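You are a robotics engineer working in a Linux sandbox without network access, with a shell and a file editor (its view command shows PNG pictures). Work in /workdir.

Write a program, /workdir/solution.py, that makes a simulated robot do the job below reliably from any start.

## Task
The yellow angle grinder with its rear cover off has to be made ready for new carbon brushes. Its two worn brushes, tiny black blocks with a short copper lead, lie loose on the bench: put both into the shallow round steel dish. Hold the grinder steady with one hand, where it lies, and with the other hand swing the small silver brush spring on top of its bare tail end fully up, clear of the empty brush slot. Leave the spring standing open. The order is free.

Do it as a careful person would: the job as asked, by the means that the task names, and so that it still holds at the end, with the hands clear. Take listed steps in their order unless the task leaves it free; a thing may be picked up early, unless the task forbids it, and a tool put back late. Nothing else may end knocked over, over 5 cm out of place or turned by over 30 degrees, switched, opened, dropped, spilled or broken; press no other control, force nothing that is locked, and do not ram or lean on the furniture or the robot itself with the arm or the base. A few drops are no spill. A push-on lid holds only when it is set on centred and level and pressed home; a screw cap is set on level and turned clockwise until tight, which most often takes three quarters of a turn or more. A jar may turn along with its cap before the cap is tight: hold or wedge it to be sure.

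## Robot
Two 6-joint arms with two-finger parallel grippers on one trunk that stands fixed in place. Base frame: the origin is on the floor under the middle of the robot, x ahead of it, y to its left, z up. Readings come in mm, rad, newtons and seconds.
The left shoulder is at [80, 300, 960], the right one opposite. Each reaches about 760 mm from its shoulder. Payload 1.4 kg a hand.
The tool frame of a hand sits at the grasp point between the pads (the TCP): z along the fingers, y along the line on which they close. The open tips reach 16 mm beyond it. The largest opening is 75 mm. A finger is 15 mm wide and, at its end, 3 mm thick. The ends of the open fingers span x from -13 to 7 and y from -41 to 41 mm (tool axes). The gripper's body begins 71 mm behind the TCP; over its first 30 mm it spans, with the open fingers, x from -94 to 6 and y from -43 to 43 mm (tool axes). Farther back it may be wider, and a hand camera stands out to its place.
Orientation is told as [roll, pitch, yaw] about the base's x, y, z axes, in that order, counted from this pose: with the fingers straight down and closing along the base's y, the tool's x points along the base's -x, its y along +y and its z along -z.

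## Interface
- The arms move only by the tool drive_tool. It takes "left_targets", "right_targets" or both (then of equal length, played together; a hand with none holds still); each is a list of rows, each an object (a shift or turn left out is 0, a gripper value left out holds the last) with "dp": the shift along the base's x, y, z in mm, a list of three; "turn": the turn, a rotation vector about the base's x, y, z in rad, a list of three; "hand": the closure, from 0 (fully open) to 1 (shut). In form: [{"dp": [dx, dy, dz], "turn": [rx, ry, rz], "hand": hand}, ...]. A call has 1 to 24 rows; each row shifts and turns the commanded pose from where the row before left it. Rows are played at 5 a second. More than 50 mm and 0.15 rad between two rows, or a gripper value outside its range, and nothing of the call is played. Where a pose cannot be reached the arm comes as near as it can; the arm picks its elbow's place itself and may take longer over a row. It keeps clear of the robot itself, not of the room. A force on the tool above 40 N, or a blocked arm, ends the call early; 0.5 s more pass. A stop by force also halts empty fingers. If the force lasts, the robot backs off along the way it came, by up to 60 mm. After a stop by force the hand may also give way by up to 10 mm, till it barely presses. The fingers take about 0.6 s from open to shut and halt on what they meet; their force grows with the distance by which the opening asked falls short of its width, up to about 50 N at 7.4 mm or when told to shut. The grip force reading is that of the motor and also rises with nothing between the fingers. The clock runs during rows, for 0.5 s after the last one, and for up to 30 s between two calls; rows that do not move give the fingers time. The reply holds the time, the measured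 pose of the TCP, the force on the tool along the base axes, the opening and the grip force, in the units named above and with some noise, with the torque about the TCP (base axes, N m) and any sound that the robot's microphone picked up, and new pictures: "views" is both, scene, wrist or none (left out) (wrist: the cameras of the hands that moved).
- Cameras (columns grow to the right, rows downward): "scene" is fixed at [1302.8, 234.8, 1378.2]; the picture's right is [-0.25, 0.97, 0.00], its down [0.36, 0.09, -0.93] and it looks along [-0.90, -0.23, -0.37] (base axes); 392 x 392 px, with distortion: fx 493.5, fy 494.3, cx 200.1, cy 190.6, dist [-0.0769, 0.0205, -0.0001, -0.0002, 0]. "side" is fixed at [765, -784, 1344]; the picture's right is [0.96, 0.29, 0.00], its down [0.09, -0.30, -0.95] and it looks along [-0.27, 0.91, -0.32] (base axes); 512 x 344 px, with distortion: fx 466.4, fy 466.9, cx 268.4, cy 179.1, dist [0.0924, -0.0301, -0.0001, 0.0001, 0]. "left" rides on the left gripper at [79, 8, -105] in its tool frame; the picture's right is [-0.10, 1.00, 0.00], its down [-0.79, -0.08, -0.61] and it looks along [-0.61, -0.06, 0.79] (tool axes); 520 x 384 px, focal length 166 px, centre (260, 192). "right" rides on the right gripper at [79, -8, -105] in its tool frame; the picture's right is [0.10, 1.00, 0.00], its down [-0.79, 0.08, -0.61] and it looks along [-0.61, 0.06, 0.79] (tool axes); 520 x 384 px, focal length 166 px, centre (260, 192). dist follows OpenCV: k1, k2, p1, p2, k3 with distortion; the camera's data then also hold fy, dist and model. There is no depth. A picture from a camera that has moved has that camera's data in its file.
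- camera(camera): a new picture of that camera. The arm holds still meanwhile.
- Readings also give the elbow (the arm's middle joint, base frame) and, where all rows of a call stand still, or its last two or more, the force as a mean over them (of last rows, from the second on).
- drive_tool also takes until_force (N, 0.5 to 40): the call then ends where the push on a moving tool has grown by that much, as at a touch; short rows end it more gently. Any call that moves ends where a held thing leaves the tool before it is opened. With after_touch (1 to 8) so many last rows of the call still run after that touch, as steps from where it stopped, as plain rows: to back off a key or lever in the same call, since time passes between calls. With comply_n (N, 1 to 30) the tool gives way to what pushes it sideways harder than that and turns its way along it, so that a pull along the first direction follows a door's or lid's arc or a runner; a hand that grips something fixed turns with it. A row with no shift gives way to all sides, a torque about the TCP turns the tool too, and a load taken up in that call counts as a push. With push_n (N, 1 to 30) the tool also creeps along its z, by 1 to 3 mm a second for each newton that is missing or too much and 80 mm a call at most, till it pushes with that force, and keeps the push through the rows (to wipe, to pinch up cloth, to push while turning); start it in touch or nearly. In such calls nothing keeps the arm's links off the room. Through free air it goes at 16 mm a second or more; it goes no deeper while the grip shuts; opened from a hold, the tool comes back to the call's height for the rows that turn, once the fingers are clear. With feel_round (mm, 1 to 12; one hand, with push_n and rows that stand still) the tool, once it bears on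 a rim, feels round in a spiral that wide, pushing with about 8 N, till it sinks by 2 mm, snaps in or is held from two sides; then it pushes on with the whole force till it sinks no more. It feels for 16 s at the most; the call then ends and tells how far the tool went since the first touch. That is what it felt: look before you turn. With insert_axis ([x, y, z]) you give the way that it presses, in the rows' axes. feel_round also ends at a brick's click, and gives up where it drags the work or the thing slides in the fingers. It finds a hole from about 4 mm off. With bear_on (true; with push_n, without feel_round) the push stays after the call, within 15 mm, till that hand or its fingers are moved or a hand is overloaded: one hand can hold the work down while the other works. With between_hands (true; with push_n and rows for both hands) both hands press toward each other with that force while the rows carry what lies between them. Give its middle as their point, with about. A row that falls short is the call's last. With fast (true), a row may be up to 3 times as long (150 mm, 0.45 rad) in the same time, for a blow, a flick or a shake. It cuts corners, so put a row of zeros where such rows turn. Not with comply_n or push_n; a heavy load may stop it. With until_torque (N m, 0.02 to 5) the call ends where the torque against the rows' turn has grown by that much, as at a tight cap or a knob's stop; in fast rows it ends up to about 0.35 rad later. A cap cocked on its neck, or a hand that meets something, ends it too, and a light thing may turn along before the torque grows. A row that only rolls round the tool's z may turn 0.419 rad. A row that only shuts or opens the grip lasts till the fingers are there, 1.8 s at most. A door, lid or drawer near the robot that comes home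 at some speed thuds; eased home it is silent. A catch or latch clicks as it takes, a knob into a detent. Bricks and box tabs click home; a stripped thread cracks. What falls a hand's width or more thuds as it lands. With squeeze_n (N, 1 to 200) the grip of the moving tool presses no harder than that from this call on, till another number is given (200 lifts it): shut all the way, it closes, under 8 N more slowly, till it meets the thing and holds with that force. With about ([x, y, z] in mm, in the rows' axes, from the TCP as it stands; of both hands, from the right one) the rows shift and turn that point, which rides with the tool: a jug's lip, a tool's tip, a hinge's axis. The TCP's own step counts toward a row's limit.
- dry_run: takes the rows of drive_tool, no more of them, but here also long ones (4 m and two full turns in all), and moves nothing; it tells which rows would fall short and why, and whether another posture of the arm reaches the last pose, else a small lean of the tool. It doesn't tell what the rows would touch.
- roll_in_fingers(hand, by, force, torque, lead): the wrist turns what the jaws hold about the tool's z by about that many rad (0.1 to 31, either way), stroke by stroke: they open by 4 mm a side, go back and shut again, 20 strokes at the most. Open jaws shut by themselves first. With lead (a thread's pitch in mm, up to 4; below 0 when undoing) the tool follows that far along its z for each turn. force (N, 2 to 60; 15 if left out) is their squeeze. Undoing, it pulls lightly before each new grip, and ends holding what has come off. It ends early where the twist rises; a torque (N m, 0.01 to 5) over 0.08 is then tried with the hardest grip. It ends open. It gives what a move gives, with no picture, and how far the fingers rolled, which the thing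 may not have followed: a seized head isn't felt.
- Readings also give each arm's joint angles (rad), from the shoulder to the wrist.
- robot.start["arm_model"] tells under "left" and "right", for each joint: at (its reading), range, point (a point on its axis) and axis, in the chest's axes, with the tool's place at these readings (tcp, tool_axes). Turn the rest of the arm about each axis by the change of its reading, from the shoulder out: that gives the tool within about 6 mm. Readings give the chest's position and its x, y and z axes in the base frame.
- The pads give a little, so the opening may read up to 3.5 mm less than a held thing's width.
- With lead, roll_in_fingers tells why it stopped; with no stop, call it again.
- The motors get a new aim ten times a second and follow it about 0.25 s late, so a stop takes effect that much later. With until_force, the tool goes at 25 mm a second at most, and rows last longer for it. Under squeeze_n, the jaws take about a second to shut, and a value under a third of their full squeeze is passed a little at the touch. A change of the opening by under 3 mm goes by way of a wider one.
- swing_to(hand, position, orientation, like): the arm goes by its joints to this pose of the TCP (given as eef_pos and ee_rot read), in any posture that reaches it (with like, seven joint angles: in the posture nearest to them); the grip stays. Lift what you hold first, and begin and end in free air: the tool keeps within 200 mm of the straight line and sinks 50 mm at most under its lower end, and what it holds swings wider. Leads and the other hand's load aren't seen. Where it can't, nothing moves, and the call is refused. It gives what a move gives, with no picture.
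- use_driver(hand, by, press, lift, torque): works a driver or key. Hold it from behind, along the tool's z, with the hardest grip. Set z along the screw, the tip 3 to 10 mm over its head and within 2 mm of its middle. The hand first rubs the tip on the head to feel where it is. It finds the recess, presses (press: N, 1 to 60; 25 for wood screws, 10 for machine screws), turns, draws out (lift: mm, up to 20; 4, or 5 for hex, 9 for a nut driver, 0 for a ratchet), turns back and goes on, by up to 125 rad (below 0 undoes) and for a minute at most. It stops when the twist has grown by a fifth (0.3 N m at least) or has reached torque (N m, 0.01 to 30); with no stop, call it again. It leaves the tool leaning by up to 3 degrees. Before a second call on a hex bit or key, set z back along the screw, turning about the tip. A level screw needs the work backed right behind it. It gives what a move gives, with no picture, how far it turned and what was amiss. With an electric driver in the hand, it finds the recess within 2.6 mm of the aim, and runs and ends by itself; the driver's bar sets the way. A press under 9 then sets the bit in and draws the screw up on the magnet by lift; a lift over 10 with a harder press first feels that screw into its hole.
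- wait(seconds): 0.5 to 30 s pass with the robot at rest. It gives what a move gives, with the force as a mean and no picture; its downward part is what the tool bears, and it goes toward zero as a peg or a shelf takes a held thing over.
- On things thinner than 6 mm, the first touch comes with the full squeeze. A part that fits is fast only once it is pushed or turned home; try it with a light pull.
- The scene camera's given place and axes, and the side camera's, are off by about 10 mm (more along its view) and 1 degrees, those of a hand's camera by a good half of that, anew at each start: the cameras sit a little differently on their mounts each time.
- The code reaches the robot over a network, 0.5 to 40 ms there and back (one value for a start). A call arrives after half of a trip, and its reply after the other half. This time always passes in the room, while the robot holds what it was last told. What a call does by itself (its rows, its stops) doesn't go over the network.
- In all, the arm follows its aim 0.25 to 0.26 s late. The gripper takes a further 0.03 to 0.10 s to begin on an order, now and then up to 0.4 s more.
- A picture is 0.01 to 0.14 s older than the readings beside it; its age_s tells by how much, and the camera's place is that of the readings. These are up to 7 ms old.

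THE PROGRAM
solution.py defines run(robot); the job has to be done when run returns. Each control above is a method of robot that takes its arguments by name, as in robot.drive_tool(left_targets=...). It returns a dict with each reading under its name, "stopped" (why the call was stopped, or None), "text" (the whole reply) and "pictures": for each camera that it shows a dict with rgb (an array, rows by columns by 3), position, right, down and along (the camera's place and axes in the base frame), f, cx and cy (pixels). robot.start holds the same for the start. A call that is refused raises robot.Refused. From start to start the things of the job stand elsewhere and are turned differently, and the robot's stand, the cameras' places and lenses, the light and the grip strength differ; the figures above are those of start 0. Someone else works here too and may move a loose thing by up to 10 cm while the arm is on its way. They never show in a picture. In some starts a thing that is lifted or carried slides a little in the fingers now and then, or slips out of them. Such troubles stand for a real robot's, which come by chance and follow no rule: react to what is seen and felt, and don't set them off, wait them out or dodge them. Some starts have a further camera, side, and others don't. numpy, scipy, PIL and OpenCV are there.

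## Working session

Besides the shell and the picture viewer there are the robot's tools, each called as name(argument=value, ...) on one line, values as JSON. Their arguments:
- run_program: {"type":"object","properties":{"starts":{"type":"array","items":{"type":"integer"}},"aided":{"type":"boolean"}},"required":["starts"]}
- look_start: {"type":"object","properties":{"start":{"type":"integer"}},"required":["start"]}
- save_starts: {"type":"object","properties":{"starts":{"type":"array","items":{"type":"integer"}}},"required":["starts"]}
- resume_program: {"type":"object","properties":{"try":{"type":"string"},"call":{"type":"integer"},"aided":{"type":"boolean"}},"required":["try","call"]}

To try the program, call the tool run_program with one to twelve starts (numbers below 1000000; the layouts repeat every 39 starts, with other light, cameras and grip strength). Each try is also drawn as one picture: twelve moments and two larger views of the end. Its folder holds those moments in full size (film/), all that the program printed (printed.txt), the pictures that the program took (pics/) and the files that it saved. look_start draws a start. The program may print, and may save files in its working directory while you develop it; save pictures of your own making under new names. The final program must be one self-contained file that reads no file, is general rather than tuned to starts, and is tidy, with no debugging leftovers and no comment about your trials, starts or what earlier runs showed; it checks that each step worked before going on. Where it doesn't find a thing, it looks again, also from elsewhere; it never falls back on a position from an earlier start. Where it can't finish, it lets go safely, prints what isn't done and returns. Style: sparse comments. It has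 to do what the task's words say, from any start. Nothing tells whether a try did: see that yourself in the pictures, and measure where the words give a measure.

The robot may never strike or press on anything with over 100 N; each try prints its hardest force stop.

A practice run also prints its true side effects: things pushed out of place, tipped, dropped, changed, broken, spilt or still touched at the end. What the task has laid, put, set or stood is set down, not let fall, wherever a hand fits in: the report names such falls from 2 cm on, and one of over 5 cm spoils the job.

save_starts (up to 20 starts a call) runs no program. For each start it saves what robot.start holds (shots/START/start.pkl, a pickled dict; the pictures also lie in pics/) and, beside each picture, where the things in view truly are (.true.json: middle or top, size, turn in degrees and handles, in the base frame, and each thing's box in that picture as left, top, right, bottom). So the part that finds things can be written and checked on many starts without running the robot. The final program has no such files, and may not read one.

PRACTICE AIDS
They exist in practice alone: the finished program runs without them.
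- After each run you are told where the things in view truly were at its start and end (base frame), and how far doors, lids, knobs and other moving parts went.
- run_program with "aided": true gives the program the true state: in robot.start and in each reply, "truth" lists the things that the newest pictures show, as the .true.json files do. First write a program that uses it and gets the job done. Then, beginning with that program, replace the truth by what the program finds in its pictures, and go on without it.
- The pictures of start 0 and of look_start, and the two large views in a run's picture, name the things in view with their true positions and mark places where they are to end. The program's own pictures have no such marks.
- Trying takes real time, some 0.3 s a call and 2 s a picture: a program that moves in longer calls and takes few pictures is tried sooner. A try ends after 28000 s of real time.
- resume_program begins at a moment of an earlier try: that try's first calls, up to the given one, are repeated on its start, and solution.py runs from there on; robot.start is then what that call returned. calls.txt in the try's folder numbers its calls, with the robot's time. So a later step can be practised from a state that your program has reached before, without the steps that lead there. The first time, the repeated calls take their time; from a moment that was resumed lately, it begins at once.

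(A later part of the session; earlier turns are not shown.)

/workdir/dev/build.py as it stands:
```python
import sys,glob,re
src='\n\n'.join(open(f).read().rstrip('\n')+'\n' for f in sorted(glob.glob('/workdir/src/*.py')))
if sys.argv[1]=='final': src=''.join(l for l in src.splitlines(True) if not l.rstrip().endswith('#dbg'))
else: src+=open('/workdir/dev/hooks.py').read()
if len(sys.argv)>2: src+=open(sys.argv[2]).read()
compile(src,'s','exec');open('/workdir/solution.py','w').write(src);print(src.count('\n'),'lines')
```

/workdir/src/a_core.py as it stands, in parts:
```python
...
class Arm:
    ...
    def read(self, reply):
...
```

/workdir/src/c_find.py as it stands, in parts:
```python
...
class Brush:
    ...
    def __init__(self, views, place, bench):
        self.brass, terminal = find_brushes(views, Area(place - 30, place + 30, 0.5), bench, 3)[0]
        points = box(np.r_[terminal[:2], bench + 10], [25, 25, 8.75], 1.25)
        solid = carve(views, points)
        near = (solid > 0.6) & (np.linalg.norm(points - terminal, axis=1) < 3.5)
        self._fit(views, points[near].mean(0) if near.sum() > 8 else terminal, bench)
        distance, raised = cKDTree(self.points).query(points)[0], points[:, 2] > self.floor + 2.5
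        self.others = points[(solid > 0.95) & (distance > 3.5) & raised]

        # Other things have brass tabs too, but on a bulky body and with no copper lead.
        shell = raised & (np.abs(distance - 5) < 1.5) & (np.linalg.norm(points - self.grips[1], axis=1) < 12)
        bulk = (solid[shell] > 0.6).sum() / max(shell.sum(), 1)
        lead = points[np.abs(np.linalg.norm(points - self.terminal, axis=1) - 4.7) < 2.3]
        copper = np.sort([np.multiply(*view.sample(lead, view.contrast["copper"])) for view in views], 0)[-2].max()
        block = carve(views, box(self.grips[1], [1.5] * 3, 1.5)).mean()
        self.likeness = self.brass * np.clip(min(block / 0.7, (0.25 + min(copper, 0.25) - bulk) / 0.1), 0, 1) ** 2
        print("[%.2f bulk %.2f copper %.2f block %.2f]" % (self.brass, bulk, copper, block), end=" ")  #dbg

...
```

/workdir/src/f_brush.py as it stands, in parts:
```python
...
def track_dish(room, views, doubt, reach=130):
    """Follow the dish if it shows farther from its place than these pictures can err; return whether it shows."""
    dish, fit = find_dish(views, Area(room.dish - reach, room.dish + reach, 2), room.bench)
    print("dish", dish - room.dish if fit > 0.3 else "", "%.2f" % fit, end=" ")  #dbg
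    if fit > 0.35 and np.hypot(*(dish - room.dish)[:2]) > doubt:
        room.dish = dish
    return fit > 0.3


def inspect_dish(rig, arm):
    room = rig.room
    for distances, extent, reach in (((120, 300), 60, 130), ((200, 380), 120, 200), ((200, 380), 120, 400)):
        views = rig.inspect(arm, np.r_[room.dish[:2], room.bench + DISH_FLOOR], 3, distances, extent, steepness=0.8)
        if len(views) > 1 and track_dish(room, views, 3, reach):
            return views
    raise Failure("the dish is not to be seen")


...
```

run_program(starts=[274,276,279,283])

```text
start 274: the program ran to its end; ended at 528 s after 292 calls; force stops 0; side effects: none; picture: runs/064_start274/film.png
truly, at the start (base frame, mm): worn carbon brush middle [660.0, -75.0, 927.0], turned 63.0 degrees; steel parts dish middle [665.0, 30.0, 941.0], turned -90.0 degrees; used carbon brush middle [650.0, -126.0, 927.0], turned -90.0 degrees; angle grinder middle [531.0, 132.0, 959.0], turned 0.0 degrees; solder spool middle [509.0, 392.0, 938.0], turned -90.0 degrees; rear cover middle [530.0, -291.0, 950.0], turned 1.0 degrees; worn grinding disc middle [530.0, 248.0, 938.0], turned -90.0 degrees; disc guard middle [540.0, 219.0, 940.0], turned to -0.0 degrees (shut -40.0, open 40.0); spindle lock button middle [520.0, 207.0, 1002.0], slid to -0.0 (shut 0.0, open 4.0); cover screw middle [519.0, -458.0, 923.0], turned -140.0 degrees; cross-head screwdriver middle [519.0, -113.0, 928.0], turned -66.0 degrees; tape lock slider middle [599.0, 384.0, 937.0], slid to 0.0 (shut 0.0, open 6.0); grinder switch middle [565.0, 121.0, 963.0], slid to -0.0 (shut 0.0, open 12.0); grinder cord middle [629.0, -381.0, 929.0]; tape measure middle [635.0, 381.0, 937.0], turned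 -87.0 degrees; side handle middle [464.0, 610.0, 941.0], turned 172.0 degrees
truly, at the end (base frame, mm): worn carbon brush middle [670.0, 60.0, 940.0], turned 15.0 degrees; steel parts dish middle [664.0, 29.0, 941.0], turned -91.0 degrees; used carbon brush middle [667.0, 51.0, 937.0], turned 89.0 degrees; angle grinder middle [531.0, 132.0, 959.0], turned 1.0 degrees; spindle lock button middle [520.0, 207.0, 1002.0], slid to -0.0 (shut 0.0, open 4.0); guard clamp lever middle [508.0, 271.0, 955.0], turned to -0.0 degrees (shut 0.0, open 70.0); rear cover middle [530.0, -290.0, 950.0], turned 3.0 degrees; worn grinding disc middle [529.0, 248.0, 938.0], turned -89.0 degrees; solder spool middle [509.0, 392.0, 938.0], turned -90.0 degrees; disc guard middle [540.0, 219.0, 940.0], turned to -0.0 degrees (shut -40.0, open 40.0); cross-head screwdriver middle [519.0, -112.0, 928.0], turned -67.0 degrees; tape lock slider middle [599.0, 384.0, 937.0], slid to 0.0 (shut 0.0, open 6.0); tape hook middle [603.0, 398.0, 937.0], slid to -0.0 (shut 0.0, open 48.0); grinder switch middle [566.0, 121.0, 963.0], slid to -0.0 (shut 0.0, open 12.0); tape measure middle [635.0, 381.0, 937.0], turned -87.0 degrees; grinder cord middle [629.0, -380.0, 928.0]
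truly, parts that move: disc guard turns from -40 (shut) to 40 (open) degrees: -0 at the start, -0 to -0 on the way, -0 at the end; spindle lock button slides from 0 (shut) to 4 (open) mm: -0 at the start, -0 to -0 on the way, -0 at the end; tape lock slider slides from 0 (shut) to 6 (open) mm: 0 at the start, 0 to 0 on the way, 0 at the end; grinder switch slides from 0 (shut) to 12 (open) mm: -0 at the start, -0 to -0 on the way, -0 at the end; guard clamp lever turns from 0 (shut) to 70 (open) degrees: -0 at the start, -0 to -0 on the way, -0 at the end; tape hook slides from 0 (shut) to 48 (open) mm: -0 at the start, -0 to -0 on the way, -0 at the end; brush box flap turns from 0 (shut) to 130 (open) degrees: -0 at the start, -0 to -0 on the way, -0 at the end; spare switch rocker turns from -10 (shut) to 10 (open) degrees: -10 at the start, -10 to -10 on the way, -10 at the end
drags 0 leads 4 pinches 2 shut 6.7 4.2 releases 2 hold 55.3 pushes 27 watch 68 7 80 82
body anew [-47.7 -58.7  -3.9   0.2] 0.33
body anew [-51.3 -60.2  -1.    0.1] 0.37

start 276: the program ran to its end; ended at 504 s after 285 calls; force stops 0; side effects: none; picture: runs/064_start276/film.png
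truly, at the start (base frame, mm): worn carbon brush middle [578.0, -139.0, 927.0], turned 78.0 degrees; steel parts dish middle [573.0, 33.0, 941.0], turned -172.0 degrees; used carbon brush middle [550.0, -126.0, 927.0], turned -90.0 degrees; angle grinder middle [431.0, 132.0, 959.0], turned 0.0 degrees; guard clamp lever middle [409.0, 271.0, 955.0], turned to -0.0 degrees (shut 0.0, open 70.0); spindle lock button middle [420.0, 207.0, 1002.0], slid to -0.0 (shut 0.0, open 4.0); solder spool middle [409.0, 392.0, 938.0], turned -90.0 degrees; worn grinding disc middle [430.0, 248.0, 938.0], turned -90.0 degrees; disc guard middle [440.0, 219.0, 940.0], turned to -0.0 degrees (shut -40.0, open 40.0); tape lock slider middle [499.0, 384.0, 937.0], slid to 0.0 (shut 0.0, open 6.0); tape hook middle [503.0, 398.0, 937.0], slid to -0.0 (shut 0.0, open 48.0); grinder switch middle [465.0, 121.0, 963.0], slid to -0.0 (shut 0.0, open 12.0); tape measure middle [535.0, 381.0, 937.0], turned -87.0 degrees; rear cover middle [430.0, -291.0, 950.0], turned 1.0 degrees; soldering gun middle [487.0, 607.0, 936.0], turned -103.0 degrees; blue lead middle [590.0, 266.0, 921.0], turned -76.0 degrees
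truly, at the end (base frame, mm): worn carbon brush middle [589.0, 26.0, 937.0], turned 98.0 degrees; steel parts dish middle [573.0, 33.0, 941.0], turned -172.0 degrees; used carbon brush middle [573.0, -2.0, 940.0], turned -110.0 degrees; angle grinder middle [431.0, 132.0, 959.0], turned 0.0 degrees; spindle lock button middle [420.0, 207.0, 1002.0], slid to -0.0 (shut 0.0, open 4.0); guard clamp lever middle [409.0, 271.0, 955.0], turned to -0.0 degrees (shut 0.0, open 70.0); rear cover middle [430.0, -291.0, 950.0], turned 1.0 degrees; worn grinding disc middle [430.0, 247.0, 938.0], turned -90.0 degrees; disc guard middle [440.0, 218.0, 940.0], turned to -0.0 degrees (shut -40.0, open 40.0); solder spool middle [409.0, 392.0, 938.0], turned -90.0 degrees; tape lock slider middle [499.0, 384.0, 937.0], slid to 0.0 (shut 0.0, open 6.0); tape hook middle [503.0, 398.0, 937.0], slid to -0.0 (shut 0.0, open 48.0); tape measure middle [535.0, 381.0, 937.0], turned -87.0 degrees; grinder cord middle [529.0, -381.0, 929.0]; cross-head screwdriver middle [419.0, -113.0, 928.0], turned -66.0 degrees; grinder switch middle [465.0, 121.0, 963.0], slid to -0.0 (shut 0.0, open 12.0)
truly, parts that move: guard clamp lever turns from 0 (shut) to 70 (open) degrees: -0 at the start, -0 to -0 on the way, -0 at the end; spindle lock button slides from 0 (shut) to 4 (open) mm: -0 at the start, -0 to -0 on the way, -0 at the end; disc guard turns from -40 (shut) to 40 (open) degrees: -0 at the start, -0 to -0 on the way, -0 at the end; tape lock slider slides from 0 (shut) to 6 (open) mm: 0 at the start, 0 to 0 on the way, 0 at the end; tape hook slides from 0 (shut) to 48 (open) mm: -0 at the start, -0 to -0 on the way, -0 at the end; grinder switch slides from 0 (shut) to 12 (open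) mm: -0 at the start, -0 to -0 on the way, -0 at the end; spare switch rocker turns from -10 (shut) to 10 (open) degrees: -10 at the start, -10 to -10 on the way, -10 at the end; brush box flap turns from 0 (shut) to 130 (open) degrees: -0 at the start, -0 to -0 on the way, -0 at the end
drags 0 leads 5 pinches 2 shut 4.2 5.1 releases 2 hold 55.2 pushes 15 watch 79 4 80 83
body anew [-76.3  34.9  -5.1   0.1] 0.39

start 279: the program ran to its end; ended at 469 s after 267 calls; force stops 0; side effects: none; picture: runs/064_start279/film.png
truly, at the start (base frame, mm): worn carbon brush middle [657.0, -236.0, 927.0], turned -79.0 degrees; steel parts dish middle [674.0, -2.0, 941.0], turned -94.0 degrees; used carbon brush middle [650.0, -176.0, 927.0], turned -90.0 degrees; angle grinder middle [531.0, 82.0, 959.0], turned 0.0 degrees; solder spool middle [509.0, 342.0, 938.0], turned -90.0 degrees; guard clamp lever middle [509.0, 221.0, 955.0], turned to -0.0 degrees (shut 0.0, open 70.0); rear cover middle [530.0, -341.0, 950.0], turned 1.0 degrees; worn grinding disc middle [530.0, 198.0, 938.0], turned -90.0 degrees; cross-head screwdriver middle [519.0, -163.0, 928.0], turned -66.0 degrees; disc guard middle [540.0, 169.0, 940.0], turned to -0.0 degrees (shut -40.0, open 40.0); spindle lock button middle [520.0, 157.0, 1002.0], slid to -0.0 (shut 0.0, open 4.0); cover screw middle [519.0, -508.0, 923.0], turned -140.0 degrees; side handle middle [464.0, 560.0, 941.0], turned 172.0 degrees; tape hook middle [603.0, 348.0, 937.0], slid to -0.0 (shut 0.0, open 48.0); soldering gun middle [587.0, 557.0, 936.0], turned -103.0 degrees; tape measure middle [635.0, 331.0, 937.0], turned -87.0 degrees
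truly, at the end (base frame, mm): worn carbon brush middle [686.0, -28.0, 939.0], turned 41.0 degrees; steel parts dish middle [674.0, -3.0, 941.0], turned -93.0 degrees; used carbon brush middle [718.0, -1.0, 939.0], turned 179.0 degrees; angle grinder middle [531.0, 82.0, 959.0], turned 1.0 degrees; rear cover middle [530.0, -340.0, 950.0], turned 1.0 degrees; guard clamp lever middle [509.0, 221.0, 955.0], turned to -0.0 degrees (shut 0.0, open 70.0); solder spool middle [509.0, 342.0, 938.0], turned -90.0 degrees; spindle lock button middle [520.0, 157.0, 1002.0], slid to -0.0 (shut 0.0, open 4.0); cross-head screwdriver middle [519.0, -162.0, 928.0], turned -67.0 degrees; worn grinding disc middle [529.0, 198.0, 938.0], turned -89.0 degrees; tape lock slider middle [599.0, 334.0, 937.0], slid to 0.0 (shut 0.0, open 6.0); disc guard middle [540.0, 169.0, 940.0], turned to 0.0 degrees (shut -40.0, open 40.0); tape hook middle [603.0, 348.0, 937.0], slid to -0.0 (shut 0.0, open 48.0); tape measure middle [635.0, 331.0, 937.0], turned -87.0 degrees; soldering gun middle [587.0, 557.0, 936.0], turned -103.0 degrees; grinder cord middle [629.0, -430.0, 928.0]
truly, parts that move: guard clamp lever turns from 0 (shut) to 70 (open) degrees: -0 at the start, -0 to -0 on the way, -0 at the end; disc guard turns from -40 (shut) to 40 (open) degrees: -0 at the start, -0 to -0 on the way, 0 at the end; spindle lock button slides from 0 (shut) to 4 (open) mm: -0 at the start, -0 to -0 on the way, -0 at the end; tape hook slides from 0 (shut) to 48 (open) mm: -0 at the start, -0 to -0 on the way, -0 at the end; grinder switch slides from 0 (shut) to 12 (open) mm: -0 at the start, -0 to -0 on the way, -0 at the end; tape lock slider slides from 0 (shut) to 6 (open) mm: 0 at the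 start, 0 to 0 on the way, 0 at the end; spare switch rocker turns from -10 (shut) to 10 (open) degrees: -10 at the start, -10 to -10 on the way, -10 at the end; brush box flap turns from 0 (shut) to 130 (open) degrees: -0 at the start, -0 to -0 on the way, -0 at the end
drags 0 leads 3 pinches 2 shut 5.3 4.4 releases 2 hold 54.4 pushes 23 watch 55 5 78 79
body anew [-7.4 75.7 -5.3  0. ] 0.46

start 283: the program ran to its end; ended at 1549 s after 858 calls; force stops 0; side effects: none; picture: runs/064_start283/film.png
truly, at the start (base frame, mm): worn carbon brush middle [546.0, -50.0, 927.0], turned -85.0 degrees; steel parts dish middle [534.0, 73.0, 941.0], turned 91.0 degrees; used carbon brush middle [500.0, -76.0, 927.0], turned -90.0 degrees; angle grinder middle [381.0, 182.0, 959.0], turned 0.0 degrees; spindle lock button middle [370.0, 257.0, 1002.0], slid to -0.0 (shut 0.0, open 4.0); guard clamp lever middle [359.0, 321.0, 955.0], turned to -0.0 degrees (shut 0.0, open 70.0); worn grinding disc middle [380.0, 298.0, 938.0], turned -90.0 degrees; disc guard middle [390.0, 269.0, 940.0], turned to -0.0 degrees (shut -40.0, open 40.0); cover screw middle [369.0, -408.0, 923.0], turned -140.0 degrees; solder spool middle [359.0, 442.0, 938.0], turned -90.0 degrees; grinder switch middle [415.0, 171.0, 963.0], slid to -0.0 (shut 0.0, open 12.0); tape hook middle [453.0, 448.0, 937.0], slid to -0.0 (shut 0.0, open 48.0); tape measure middle [485.0, 431.0, 937.0], turned -87.0 degrees; blue lead middle [540.0, 316.0, 921.0], turned -76.0 degrees; spare switch middle [545.0, 390.0, 927.0], turned -80.0 degrees; rear cover middle [380.0, -241.0, 950.0], turned 1.0 degrees
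truly, at the end (base frame, mm): worn carbon brush middle [552.0, 46.0, 937.0], turned 99.0 degrees; steel parts dish middle [538.0, 73.0, 941.0], turned 99.0 degrees; used carbon brush middle [581.0, 133.0, 928.0], turned 123.0 degrees; angle grinder middle [377.0, 182.0, 959.0], turned -3.0 degrees; spindle lock button middle [371.0, 257.0, 1002.0], slid to -0.0 (shut 0.0, open 4.0); guard clamp lever middle [364.0, 322.0, 955.0], turned to -0.0 degrees (shut 0.0, open 70.0); disc guard middle [392.0, 267.0, 940.0], turned to 0.0 degrees (shut -40.0, open 40.0); worn grinding disc middle [384.0, 297.0, 938.0], turned -93.0 degrees; rear cover middle [381.0, -243.0, 950.0], turned 6.0 degrees; grinder cord middle [478.0, -330.0, 928.0]; grinder switch middle [411.0, 168.0, 963.0], slid to -0.0 (shut 0.0, open 12.0); blue lead middle [540.0, 316.0, 921.0], turned -76.0 degrees; tape lock slider middle [449.0, 434.0, 937.0], slid to 0.0 (shut 0.0, open 6.0); tape measure middle [485.0, 431.0, 937.0], turned -87.0 degrees; cover screw middle [369.0, -408.0, 923.0], turned -140.0 degrees; spare switch middle [545.0, 390.0, 927.0], turned -80.0 degrees
truly, parts that move: spindle lock button slides from 0 (shut) to 4 (open) mm: -0 at the start, -0 to -0 on the way, -0 at the end; guard clamp lever turns from 0 (shut) to 70 (open) degrees: -0 at the start, -0 to -0 on the way, -0 at the end; disc guard turns from -40 (shut) to 40 (open) degrees: -0 at the start, -0 to -0 on the way, 0 at the end; grinder switch slides from 0 (shut) to 12 (open) mm: -0 at the start, -0 to -0 on the way, -0 at the end; tape hook slides from 0 (shut) to 48 (open) mm: -0 at the start, -0 to -0 on the way, -0 at the end; brush box flap turns from 0 (shut) to 130 (open) degrees: -0 at the start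, -0 to -0 on the way, -0 at the end; upper brush spring turns from 0 (shut) to 80 (open) degrees: 0 at the start, 0 to 80 on the way, 80 at the end; spare switch rocker turns from -10 (shut) to 10 (open) degrees: -10 at the start, -10 to -10 on the way, -10 at the end
drags 1 leads 40 pinches 8 shut 4.9 4.2 0.0 releases 2 hold 53.9 pushes 19 watch 39 3 80 78
Not done: the brushes are not both in the dish (no further brush is to
body anew [72.5 -6.7 -4.6 -0.1] 0.40
```

```bash
cd /workdir; cut -c1-230 runs/064_start283/dbg.txt | head -70; for s in 274 276 279; do grep -A3 "INJECT" runs/064_start$s/dbg.txt | cut -c1-200; done
```

```text
map 918.8854153086979 [522.   86.  961.9] 0.7442380549265933 [375.5 126.8 974.1   0.1] 0.4690456542990827
<map_room call 38>
INJECT brush [-75.2  49.4   0. ]

lead 0.51 [492. -71. 933.] False right 3 dish [-6. -4.  0.] 0.39 [0.49 bulk 0.00 copper 0.20 block 1.00] close 0.49 [ 0.2 -0.1 -1.8] u [271.   0.   0.]
pinch cost 0.00 lean 0.49 tilt 0.00 open 18 bend 1.04 gap 41.3 [-1.5 -0.  -4.6] others 0
sight [0.9 0.8 1.2] 1.54 [0.5 1.  1.9] 1.50 [-0.7 -0.8 -0.7] [-0.7 -0.2  0. ] shut 4.9 lifted 4.9
INJECT dish [14.  73.7  0. ] 0
release cost 0.02 lean 0.96 tilt -0.42 bend 0.89 gap 15.6 [ 1.  1. 30.]
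dish [-20. -62.  -4.] 0.34 down [ 4.5  5.9 14.8] 4.3
dish [-12. -72.   0.] 0.57 0.02 [-25.  -8. -26.] dish [0. 0. 0.] 0.72 0.04 [-62.  12. -19.] 
lead 1.00 [535. 161. 919.] True left 4 dish [0. 0. 0.] 0.83 
lead 0.44 [464.   7. 933.] False left 3 dish [ 8. -4. -6.] 0.39 [0.11 bulk 0.00 copper 0.04 block 0.24] close 0.01 [ 17.2   2.8 -10.2] w [193.   0.  90.]

lead 0.42 [530. 381. 928.] False left 3 dish  0.12 [0.50 bulk 0.53 copper 0.08 block 1.00] close 0.00 [-1.3  0.1 -2.2] u [306.   0.   0.]

lead 0.31 [508. 359. 921.] False left 3 dish  0.22 [0.39 bulk 0.47 copper 0.07 block 1.00] close 0.00 [21.6 23.   5. ] u [303.   0.  90.]

lead 0.26 [464.   7. 933.] True left 4 dish [ 0. -4.  0.] 0.76 
lead 0.45 [538. -43. 931.] False right 3 dish [ 6.  0. -6.] 0.35 [0.56 bulk 0.01 copper 0.28 block 1.00] close 0.56 [ 0.4 -0.6 -1. ] w [276.   0.   0.]
pinch cost 0.00 lean 0.70 tilt -0.00 open 18 bend 0.96 gap 16.1 [-1.5 -0.1 -4.4] others 3
sight [0.2 0.3 0.7] 1.22 [0.1 0.1 0.5] 1.27 [-0.6 -0.3 -0.6] [-0.  -0.4  0.8] shut 4.2 lifted 4.2
release cost 0.17 lean 0.72 tilt -0.25 bend 1.05 gap 9.8 [-27.3 -17.9  30. ]
dish [ 2. -8.  0.] 0.58 dish [-2.  6. -2.] 0.73 release cost 0.20 lean 0.77 tilt 0.64 bend 1.14 gap 11.4 [ 15.2 -28.6  30. ]
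dish [0. 0. 0.] 0.61 down [ 0.5 -0.5  1. ] 4.2
dish [ 2. -2.  0.] 0.74 0.35 [ 11. -24. -26.] 0.07 [ 18. -29. -26.] 
lead 0.19 [652.  -5. 927.] False right 3 dish  0.12 [0.23 bulk 0.04 copper 0.04 block 0.95] [0.23 bulk 0.03 copper 0.03 block 0.90] close 0.23 [ 0.1  0.3 -6.2] w [108. 255.   0.]
pinch cost 0.16 lean 0.88 tilt -0.39 open 12 bend 0.63 gap 13.7 [3.3 0.1 0.6] others 1
sight [0.4 0.5 1.6] 0.54 [0.5 0.5 1.9] 0.55 lifted 12.7

lead 1.00 [653.  -5. 919.] False right 3 dish  0.27 [0.24 bulk 0.10 copper 0.07 block 0.85] [0.27 bulk 0.07 copper 0.04 block 0.72] close 0.27 [-0.7 -0.   2.9] w [283.  30.   0.]
pinch cost 0.12 lean 0.86 tilt -0.34 open 13 bend 0.62 gap 13.3 [ 2.7 -0.5  0.1] others 22
sight [0.2 0.1 0.6] 0.58 [-0.6  0.5  1. ] 0.41 lifted 12.7

lead 1.00 [652.  -5. 919.] False right 3 dish  0.10 [0.23 bulk 0.05 copper 0.03 block 0.93] [0.22 bulk 0.04 copper 0.04 block 0.90] close 0.22 [0.7 0.1 2.3] w [107. 255.   0.]

lead 0.26 [652.  -5. 919.] True right 4 dish [ 4. -4.  0.] 0.53 
lead 0.23 [604. -75. 928.] False right 3 dish [ 10. -12.   0.] 0.30 [0.21 bulk 0.15 copper 0.03 block 0.65] [0.21 bulk 0.16 copper 0.04 block 0.66] close 0.19 [ 0.5  0.7 -0.3] w [105.   0.  90.]

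lead 0.21 [682.  -1. 921.] False right 3 dish  0.15 [0.25 bulk 0.11 copper 0.04 block 0.79] [0.25 bulk 0.09 copper 0.05 block 0.66] close 0.22 [ 0.4  0.9 -1.9] w [349.   0.  90.]

lead 0.19 [765.   9. 927.] False left 3 dish  0.04 [0.26 bulk 0.15 copper 0.02 block 0.75] [0.16 bulk 0.09 copper 0.20 block 0.65] close 0.14 [11.5 15.2  1.8] w [36.  0.  0.]

lead 0.18 [550. 240. 919.] True left 4 dish [ 2.  0. -2.] 0.51 
lead 0.18 [ 550. -100.  919.] True right 4 dish  0.23 
lead 0.20 [ 540. -247.  928.] False right 3 dish  0.06 [0.38 bulk 0.24 copper 0.67 block 1.00] close 0.38 [-1.2  1.6 -0.9] u [231.   0.  90.]
pinch cost 0.16 lean 0.79 tilt 0.13 open 17 bend 1.73 gap 17.7 [4.8 0.4 2.1] others 375
sight [ 4.3 -6.2  1.5] 3.36 [ 1.3 -1.9 -0. ] 2.58 [-0.6  0.4 -0.4] [-2.3  0.  -0.5] shut 0.0 lifted 17.0

lead 1.00 [ 539. -245.  919.] False right 3 dish  0.08 [0.35 bulk 0.60 copper 0.63 block 0.99] close 0.00 [-3.5  9.4  6.8] u [  6. 225.   0.]

lead 0.26 [ 539. -245.  919.] True right 4 dish  0.06 
lead 0.17 [720.  70. 919.] True left 4 dish [ 4.  0. -4.] 0.37 
lead 0.17 [720. 240. 919.] True left 4 dish  0.27 
lead 0.17 [ 543. -183.  927.] False right 3 dish  0.08 [0.26 bulk 0.38 copper 0.72 block 1.00] [0.28 bulk 0.37 copper 0.83 block 1.00] close 0.28 [-1.6  1.1  2. ] u [175.  30.   0.]
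pinch cost 0.07 lean 0.16 tilt -0.14 open 22 bend 1.07 gap 51.1 [3.5 0.7 0.8] others 869
sight [10.4  1.  -1.9] 3.40 [ 9.3  2.3 -3. ] 3.35 [0.1 0.5 1. ] lifted 21.8

lead 1.00 [ 541. -182.  919.] False right 3 dish  0.04 [0.35 bulk 0.64 copper 0.75 block 1.00] close 0.00 [3.1 0.8 3.1] u [134.   0. -90.]

lead 0.26 [ 541. -182.  919.] True right 4 dish [ 2. -4. -4.] 0.43 
lead 0.17 [509. 396. 934.] False left 3 dish  0.07 [0.67 bulk 0.64 copper 0.12 block 1.00] close 0.00 [ 20.6 -15.1 -11.3] u [316.   0.  90.]

lead 0.17 [ 720. -100.  919.] True right 4 dish  0.06 
lead 0.16 [764.  37. 934.] False left 3 dish  0.05 [0.20 bulk 0.31 copper 0.07 block 0.87] close 0.00 [ 9.  -2.1 -5.8] w [99.  0.  0.]

lead 0.16 [550. 410. 919.] True left 4 dish  0.17 
lead 0.22 [440. 288. 933.] False left 3 dish  0.30 [0.08 bulk 0.14 copper 0.02 block 0.72] close 0.08 [  1.4   1.5 -15.7] w [65.  0. 90.]

lead 0.22 [521. 424. 925.] False left 3 dish  0.04 [0.64 bulk 0.70 copper 0.06 block 0.91] close 0.00 [ 0.6  1.9 -2.5] u [129.   0.  90.]
INJECT brush [90.  -1.2  0. ]

lead 0.49 [ 656. -125.  931.] False right 3 dish  0.26 [0.73 bulk 0.01 copper 0.21 block 1.00] close 0.73 [ 0.6 -0.  -1.3] u [270.   0.   0.]
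pinch cost 0.02 lean 0.59 tilt -0.44 open 16 bend 0.89 gap 16.6 [-2.5  0.1 -2.4] others 5
--
INJECT dish [ 42.5 -82.7   0. ] 2
release cost 0.11 lean 0.92 tilt -0.76 bend 0.67 gap 9.5 [ 0.3  2.  30. ]
dish [-40.  82.   0.] 0.42 dish [-2.  2.  2.] 0.83 release cost 0.19 lean 1.04 tilt -0.30 bend 0.71 gap 10.6 [-1.3 -1.2 30. ]
dish [ 0.  4. -2.] 0.52 down [0.2 0.8 1.1] 6.7
--
INJECT grinder [51.5 61.9  0.  -0.1]
watch [-14.2   2.5  -3.9   0. ] 0.44 68 0.00
body [-11.1  -2.7  -0.5  -0. ] 0.04
body anew [-47.7 -58.7  -3.9   0.2] 0.33
INJECT brush [-55.5 -70.8   0. ]

lead 0.46 [ 508. -195.  928.] False right 3 dish  0.28 [0.16 bulk 0.20 copper 0.58 block 0.31] close 0.03 [-24.9   3.1  -2.7] w [65.  0.  0.]

--
INJECT dish [-39.6 -59.6   0. ] 4
release cost 0.00 lean 0.70 tilt -0.04 bend 1.03 gap 35.8 [-0.6  0.5 30. ]
dish [36. 54.  0.] 0.50 dish [ 4.  6. -2.] 0.76 release cost 0.00 lean 0.83 tilt -0.71 bend 1.26 gap 15.5 [-0. -0. 30.]
dish [0. 0. 0.] 0.70 down [-0.8 -0.1 -2.4] 4.2
--
INJECT grinder [ 72.8 -28.3   0.   -0.1]
watch [-16.3   1.2   2.6   0. ] 0.27 79 -0.02
body [ 9.  -1.2  0.1 -0.1] 0.00
body anew [-76.3  34.9  -5.1   0.1] 0.39
INJECT brush [15.7 88.6  0. ]

lead 0.48 [712. 347. 927.] False left 3 dish  0.04 [0.04 bulk 0.00 copper 0.02 block 0.00] close 0.00 [-29.1 -17.5   5.9] u [-7.  0.  0.]

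--
INJECT dish [ 62.1 -23.    0. ] 5
release cost 0.63 lean 1.10 tilt 0.65 bend 0.64 gap 7.4 [-3.7 11.5 36.7]
dish [-54.  22.  -2.] 0.34 down [-0.9  0.2 -0.5] 5.3
dish [-60.  22.   0.] 0.54 0.44 [ 37.   4. -26.] 0.03 [ 43.   4. -22.] 
--
INJECT grinder [ 11.1 -69.5   0.   -0. ]
watch [-8.7 -2.3 -5.   0. ] 0.26 55 0.03
body [  0.7 -12.1   0.2   0. ] 0.15
body anew [-7.4 75.7 -5.3  0. ] 0.46
```

```bash
cd /workdir/dev; cat > t116.py <<'E'
import glob,re,os,numpy as np
np.set_printoptions(precision=2,suppress=True,linewidth=200)
T=[];F=[]
for d in sorted(glob.glob('/workdir/runs/0[4-9]*')):
    f=d+'/dbg.txt' if os.path.exists(d+'/dbg.txt') else d+'/printed.txt'
    for blk in open(f).read().split('\nlead')[1:]:
        m=re.findall(r'\[(\S+) bulk (\S+) copper (\S+) block (\S+)\]',blk);c=re.search(r'close (\S+)',blk)
        if not m or not c: continue
        v=[*map(float,m[-1]),float(c[1])];o=re.search(r'others (\d+)',blk);v.append(int(o[1]) if o else -1)
        s=re.search(r'sight \[.*?\] (\S+)',blk);v.append(float(s[1]) if s else -1)
        (T if 'down [' in blk else F).append((os.path.basename(d),v))
A=np.array([v for _,v in T]);print(len(A));print(np.percentile(A,[0,3,10,50,90,97,100],axis=0))
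for n,v in F:
    if v[4]>.17 and '248' not in n and '170' not in n: print(n,np.array(v))
E
python t116.py
```

```text
65
[[  0.35   0.     0.14   0.83   0.35   0.     0.86]
 [  0.42   0.     0.15   0.92   0.42   0.     0.97]
 [  0.45   0.     0.18   0.95   0.45   0.     1.11]
 [  0.56   0.01   0.26   1.     0.56   3.     1.4 ]
 [  0.7    0.05   0.33   1.     0.7  289.8    1.75]
 [  0.73   0.07   0.39   1.     0.73 603.56   2.01]
 [  0.74   0.09   0.66   1.     0.74 987.     2.51]]
043_start177 [0.46 0.02 0.16 0.99 0.46 7.   0.88]
044_start176 [0.68 0.01 0.26 1.   0.68 1.   1.28]
045_start188 [0.54 0.01 0.38 1.   0.54 1.   1.71]
045_start191 [0.44 0.03 0.24 1.   0.44 8.   1.32]
051_start233 [ 0.56  0.06  0.22  1.    0.56 16.    1.54]
051_start233 [0.53 0.01 0.15 1.   0.53 0.   0.8 ]
051_start233 [ 0.44  0.09  0.24  0.99  0.44 39.    1.46]
051_start233 [0.38 0.01 0.29 0.99 0.38 0.   1.3 ]
051_start233 [0.36 0.02 0.32 0.97 0.36 2.   1.36]
051_start233 [0.37 0.   0.23 0.98 0.37 0.   1.57]
051_start233 [ 0.54  0.01  0.3   1.    0.54 64.    1.63]
051_start233 [  0.46   0.04   0.36   0.99   0.46 136.     1.57]
051_start233 [  0.55   0.02   0.32   1.     0.55 168.     1.44]
051_start233 [  0.45   0.06   0.39   1.     0.45 150.     1.66]
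051_start233 [ 0.56  0.    0.37  0.98  0.56 51.    1.55]
051_start233 [ 0.48  0.09  0.44  0.97  0.48 32.    1.65]
051_start233 [  0.49   0.     0.4    0.98   0.49 485.     1.53]
064_start283 [0.23 0.03 0.03 0.9  0.23 1.   0.54]
064_start283 [ 0.27  0.07  0.04  0.72  0.27 22.    0.58]
064_start283 [ 0.22  0.04  0.04  0.9   0.22 -1.   -1.  ]
064_start283 [ 0.21  0.16  0.04  0.66  0.19 -1.   -1.  ]
064_start283 [ 0.25  0.09  0.05  0.66  0.22 -1.   -1.  ]
064_start283 [  0.38   0.24   0.67   1.     0.38 375.     3.36]
064_start283 [  0.28   0.37   0.83   1.     0.28 869.     3.4 ]
064_start283 [ 0.19  0.01  0.26  0.74  0.19 -1.   -1.  ]
064_start283 [  0.33   0.24   0.79   0.77   0.33 505.     2.99]
064_start283 [   0.35    0.36    0.76    1.      0.35 1181.     -1.  ]
```

```bash
cd /workdir; python - <<'E'
s=open('src/f_brush.py').read()
old=s[s.index('    if fit > 0.35 and np.hypot'):s.index('def inspect_dish')]
s=s.replace(old,'''    if fit > 0.3 and np.hypot(*(dish - room.dish)[:2]) <= doubt:
        return True
    if fit > 0.33:
        room.dish = dish
    return fit > 0.33


''')
open('src/f_brush.py','w').write(s)
s=open('src/c_find.py').read()
s=s.replace('''        self.likeness = self.brass * np.clip(min(block / 0.7, (0.25 + min(copper, 0.25) - bulk) / 0.1), 0, 1) ** 2
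''','''        signs = block / 0.7, copper / 0.08, (0.17 + min(copper, 0.15) - bulk) / 0.12
        self.likeness = self.brass * np.clip(min(signs), 0, 1) ** 2
''')
open('src/c_find.py','w').write(s)
E
grep -ho "dish \[[^]]*\] 0\.3[0-9]" runs/0[4-6]*/dbg.txt | awk '{print}' | sort | uniq -c | sort -k1,1nr | awk '{$1="";print}' | python -c "
import sys,re,numpy as np
for l in sys.stdin:
    m=re.search(r'\[(.*)\] (\S+)',l);v=np.array(m[1].split(),float)
    if np.hypot(*v[:2])>14: print(v,m[2])
"; python dev/build.py dev
```

```text
[ 10. -12.   0.] 0.30
[ 8. 12. -4.] 0.38
[ 8. 16. -4.] 0.38
[-20. -62.  -4.] 0.34
[-54.  22.  -2.] 0.34
[10. 12. -4.] 0.32
1711 lines
```

```bash
cd /workdir; python - <<'E'
s=open('src/f_brush.py').read()
old=s[s.index('    if fit > 0.3 and np.hypot'):s.index('def inspect_dish')]
s=s.replace(old,'''    if fit > 0.3 and np.hypot(*(dish - room.dish)[:2]) > doubt:
        room.dish = dish
    return fit > 0.3


''')
open('src/f_brush.py','w').write(s)
E
python dev/build.py dev
```

```text
1709 lines
```

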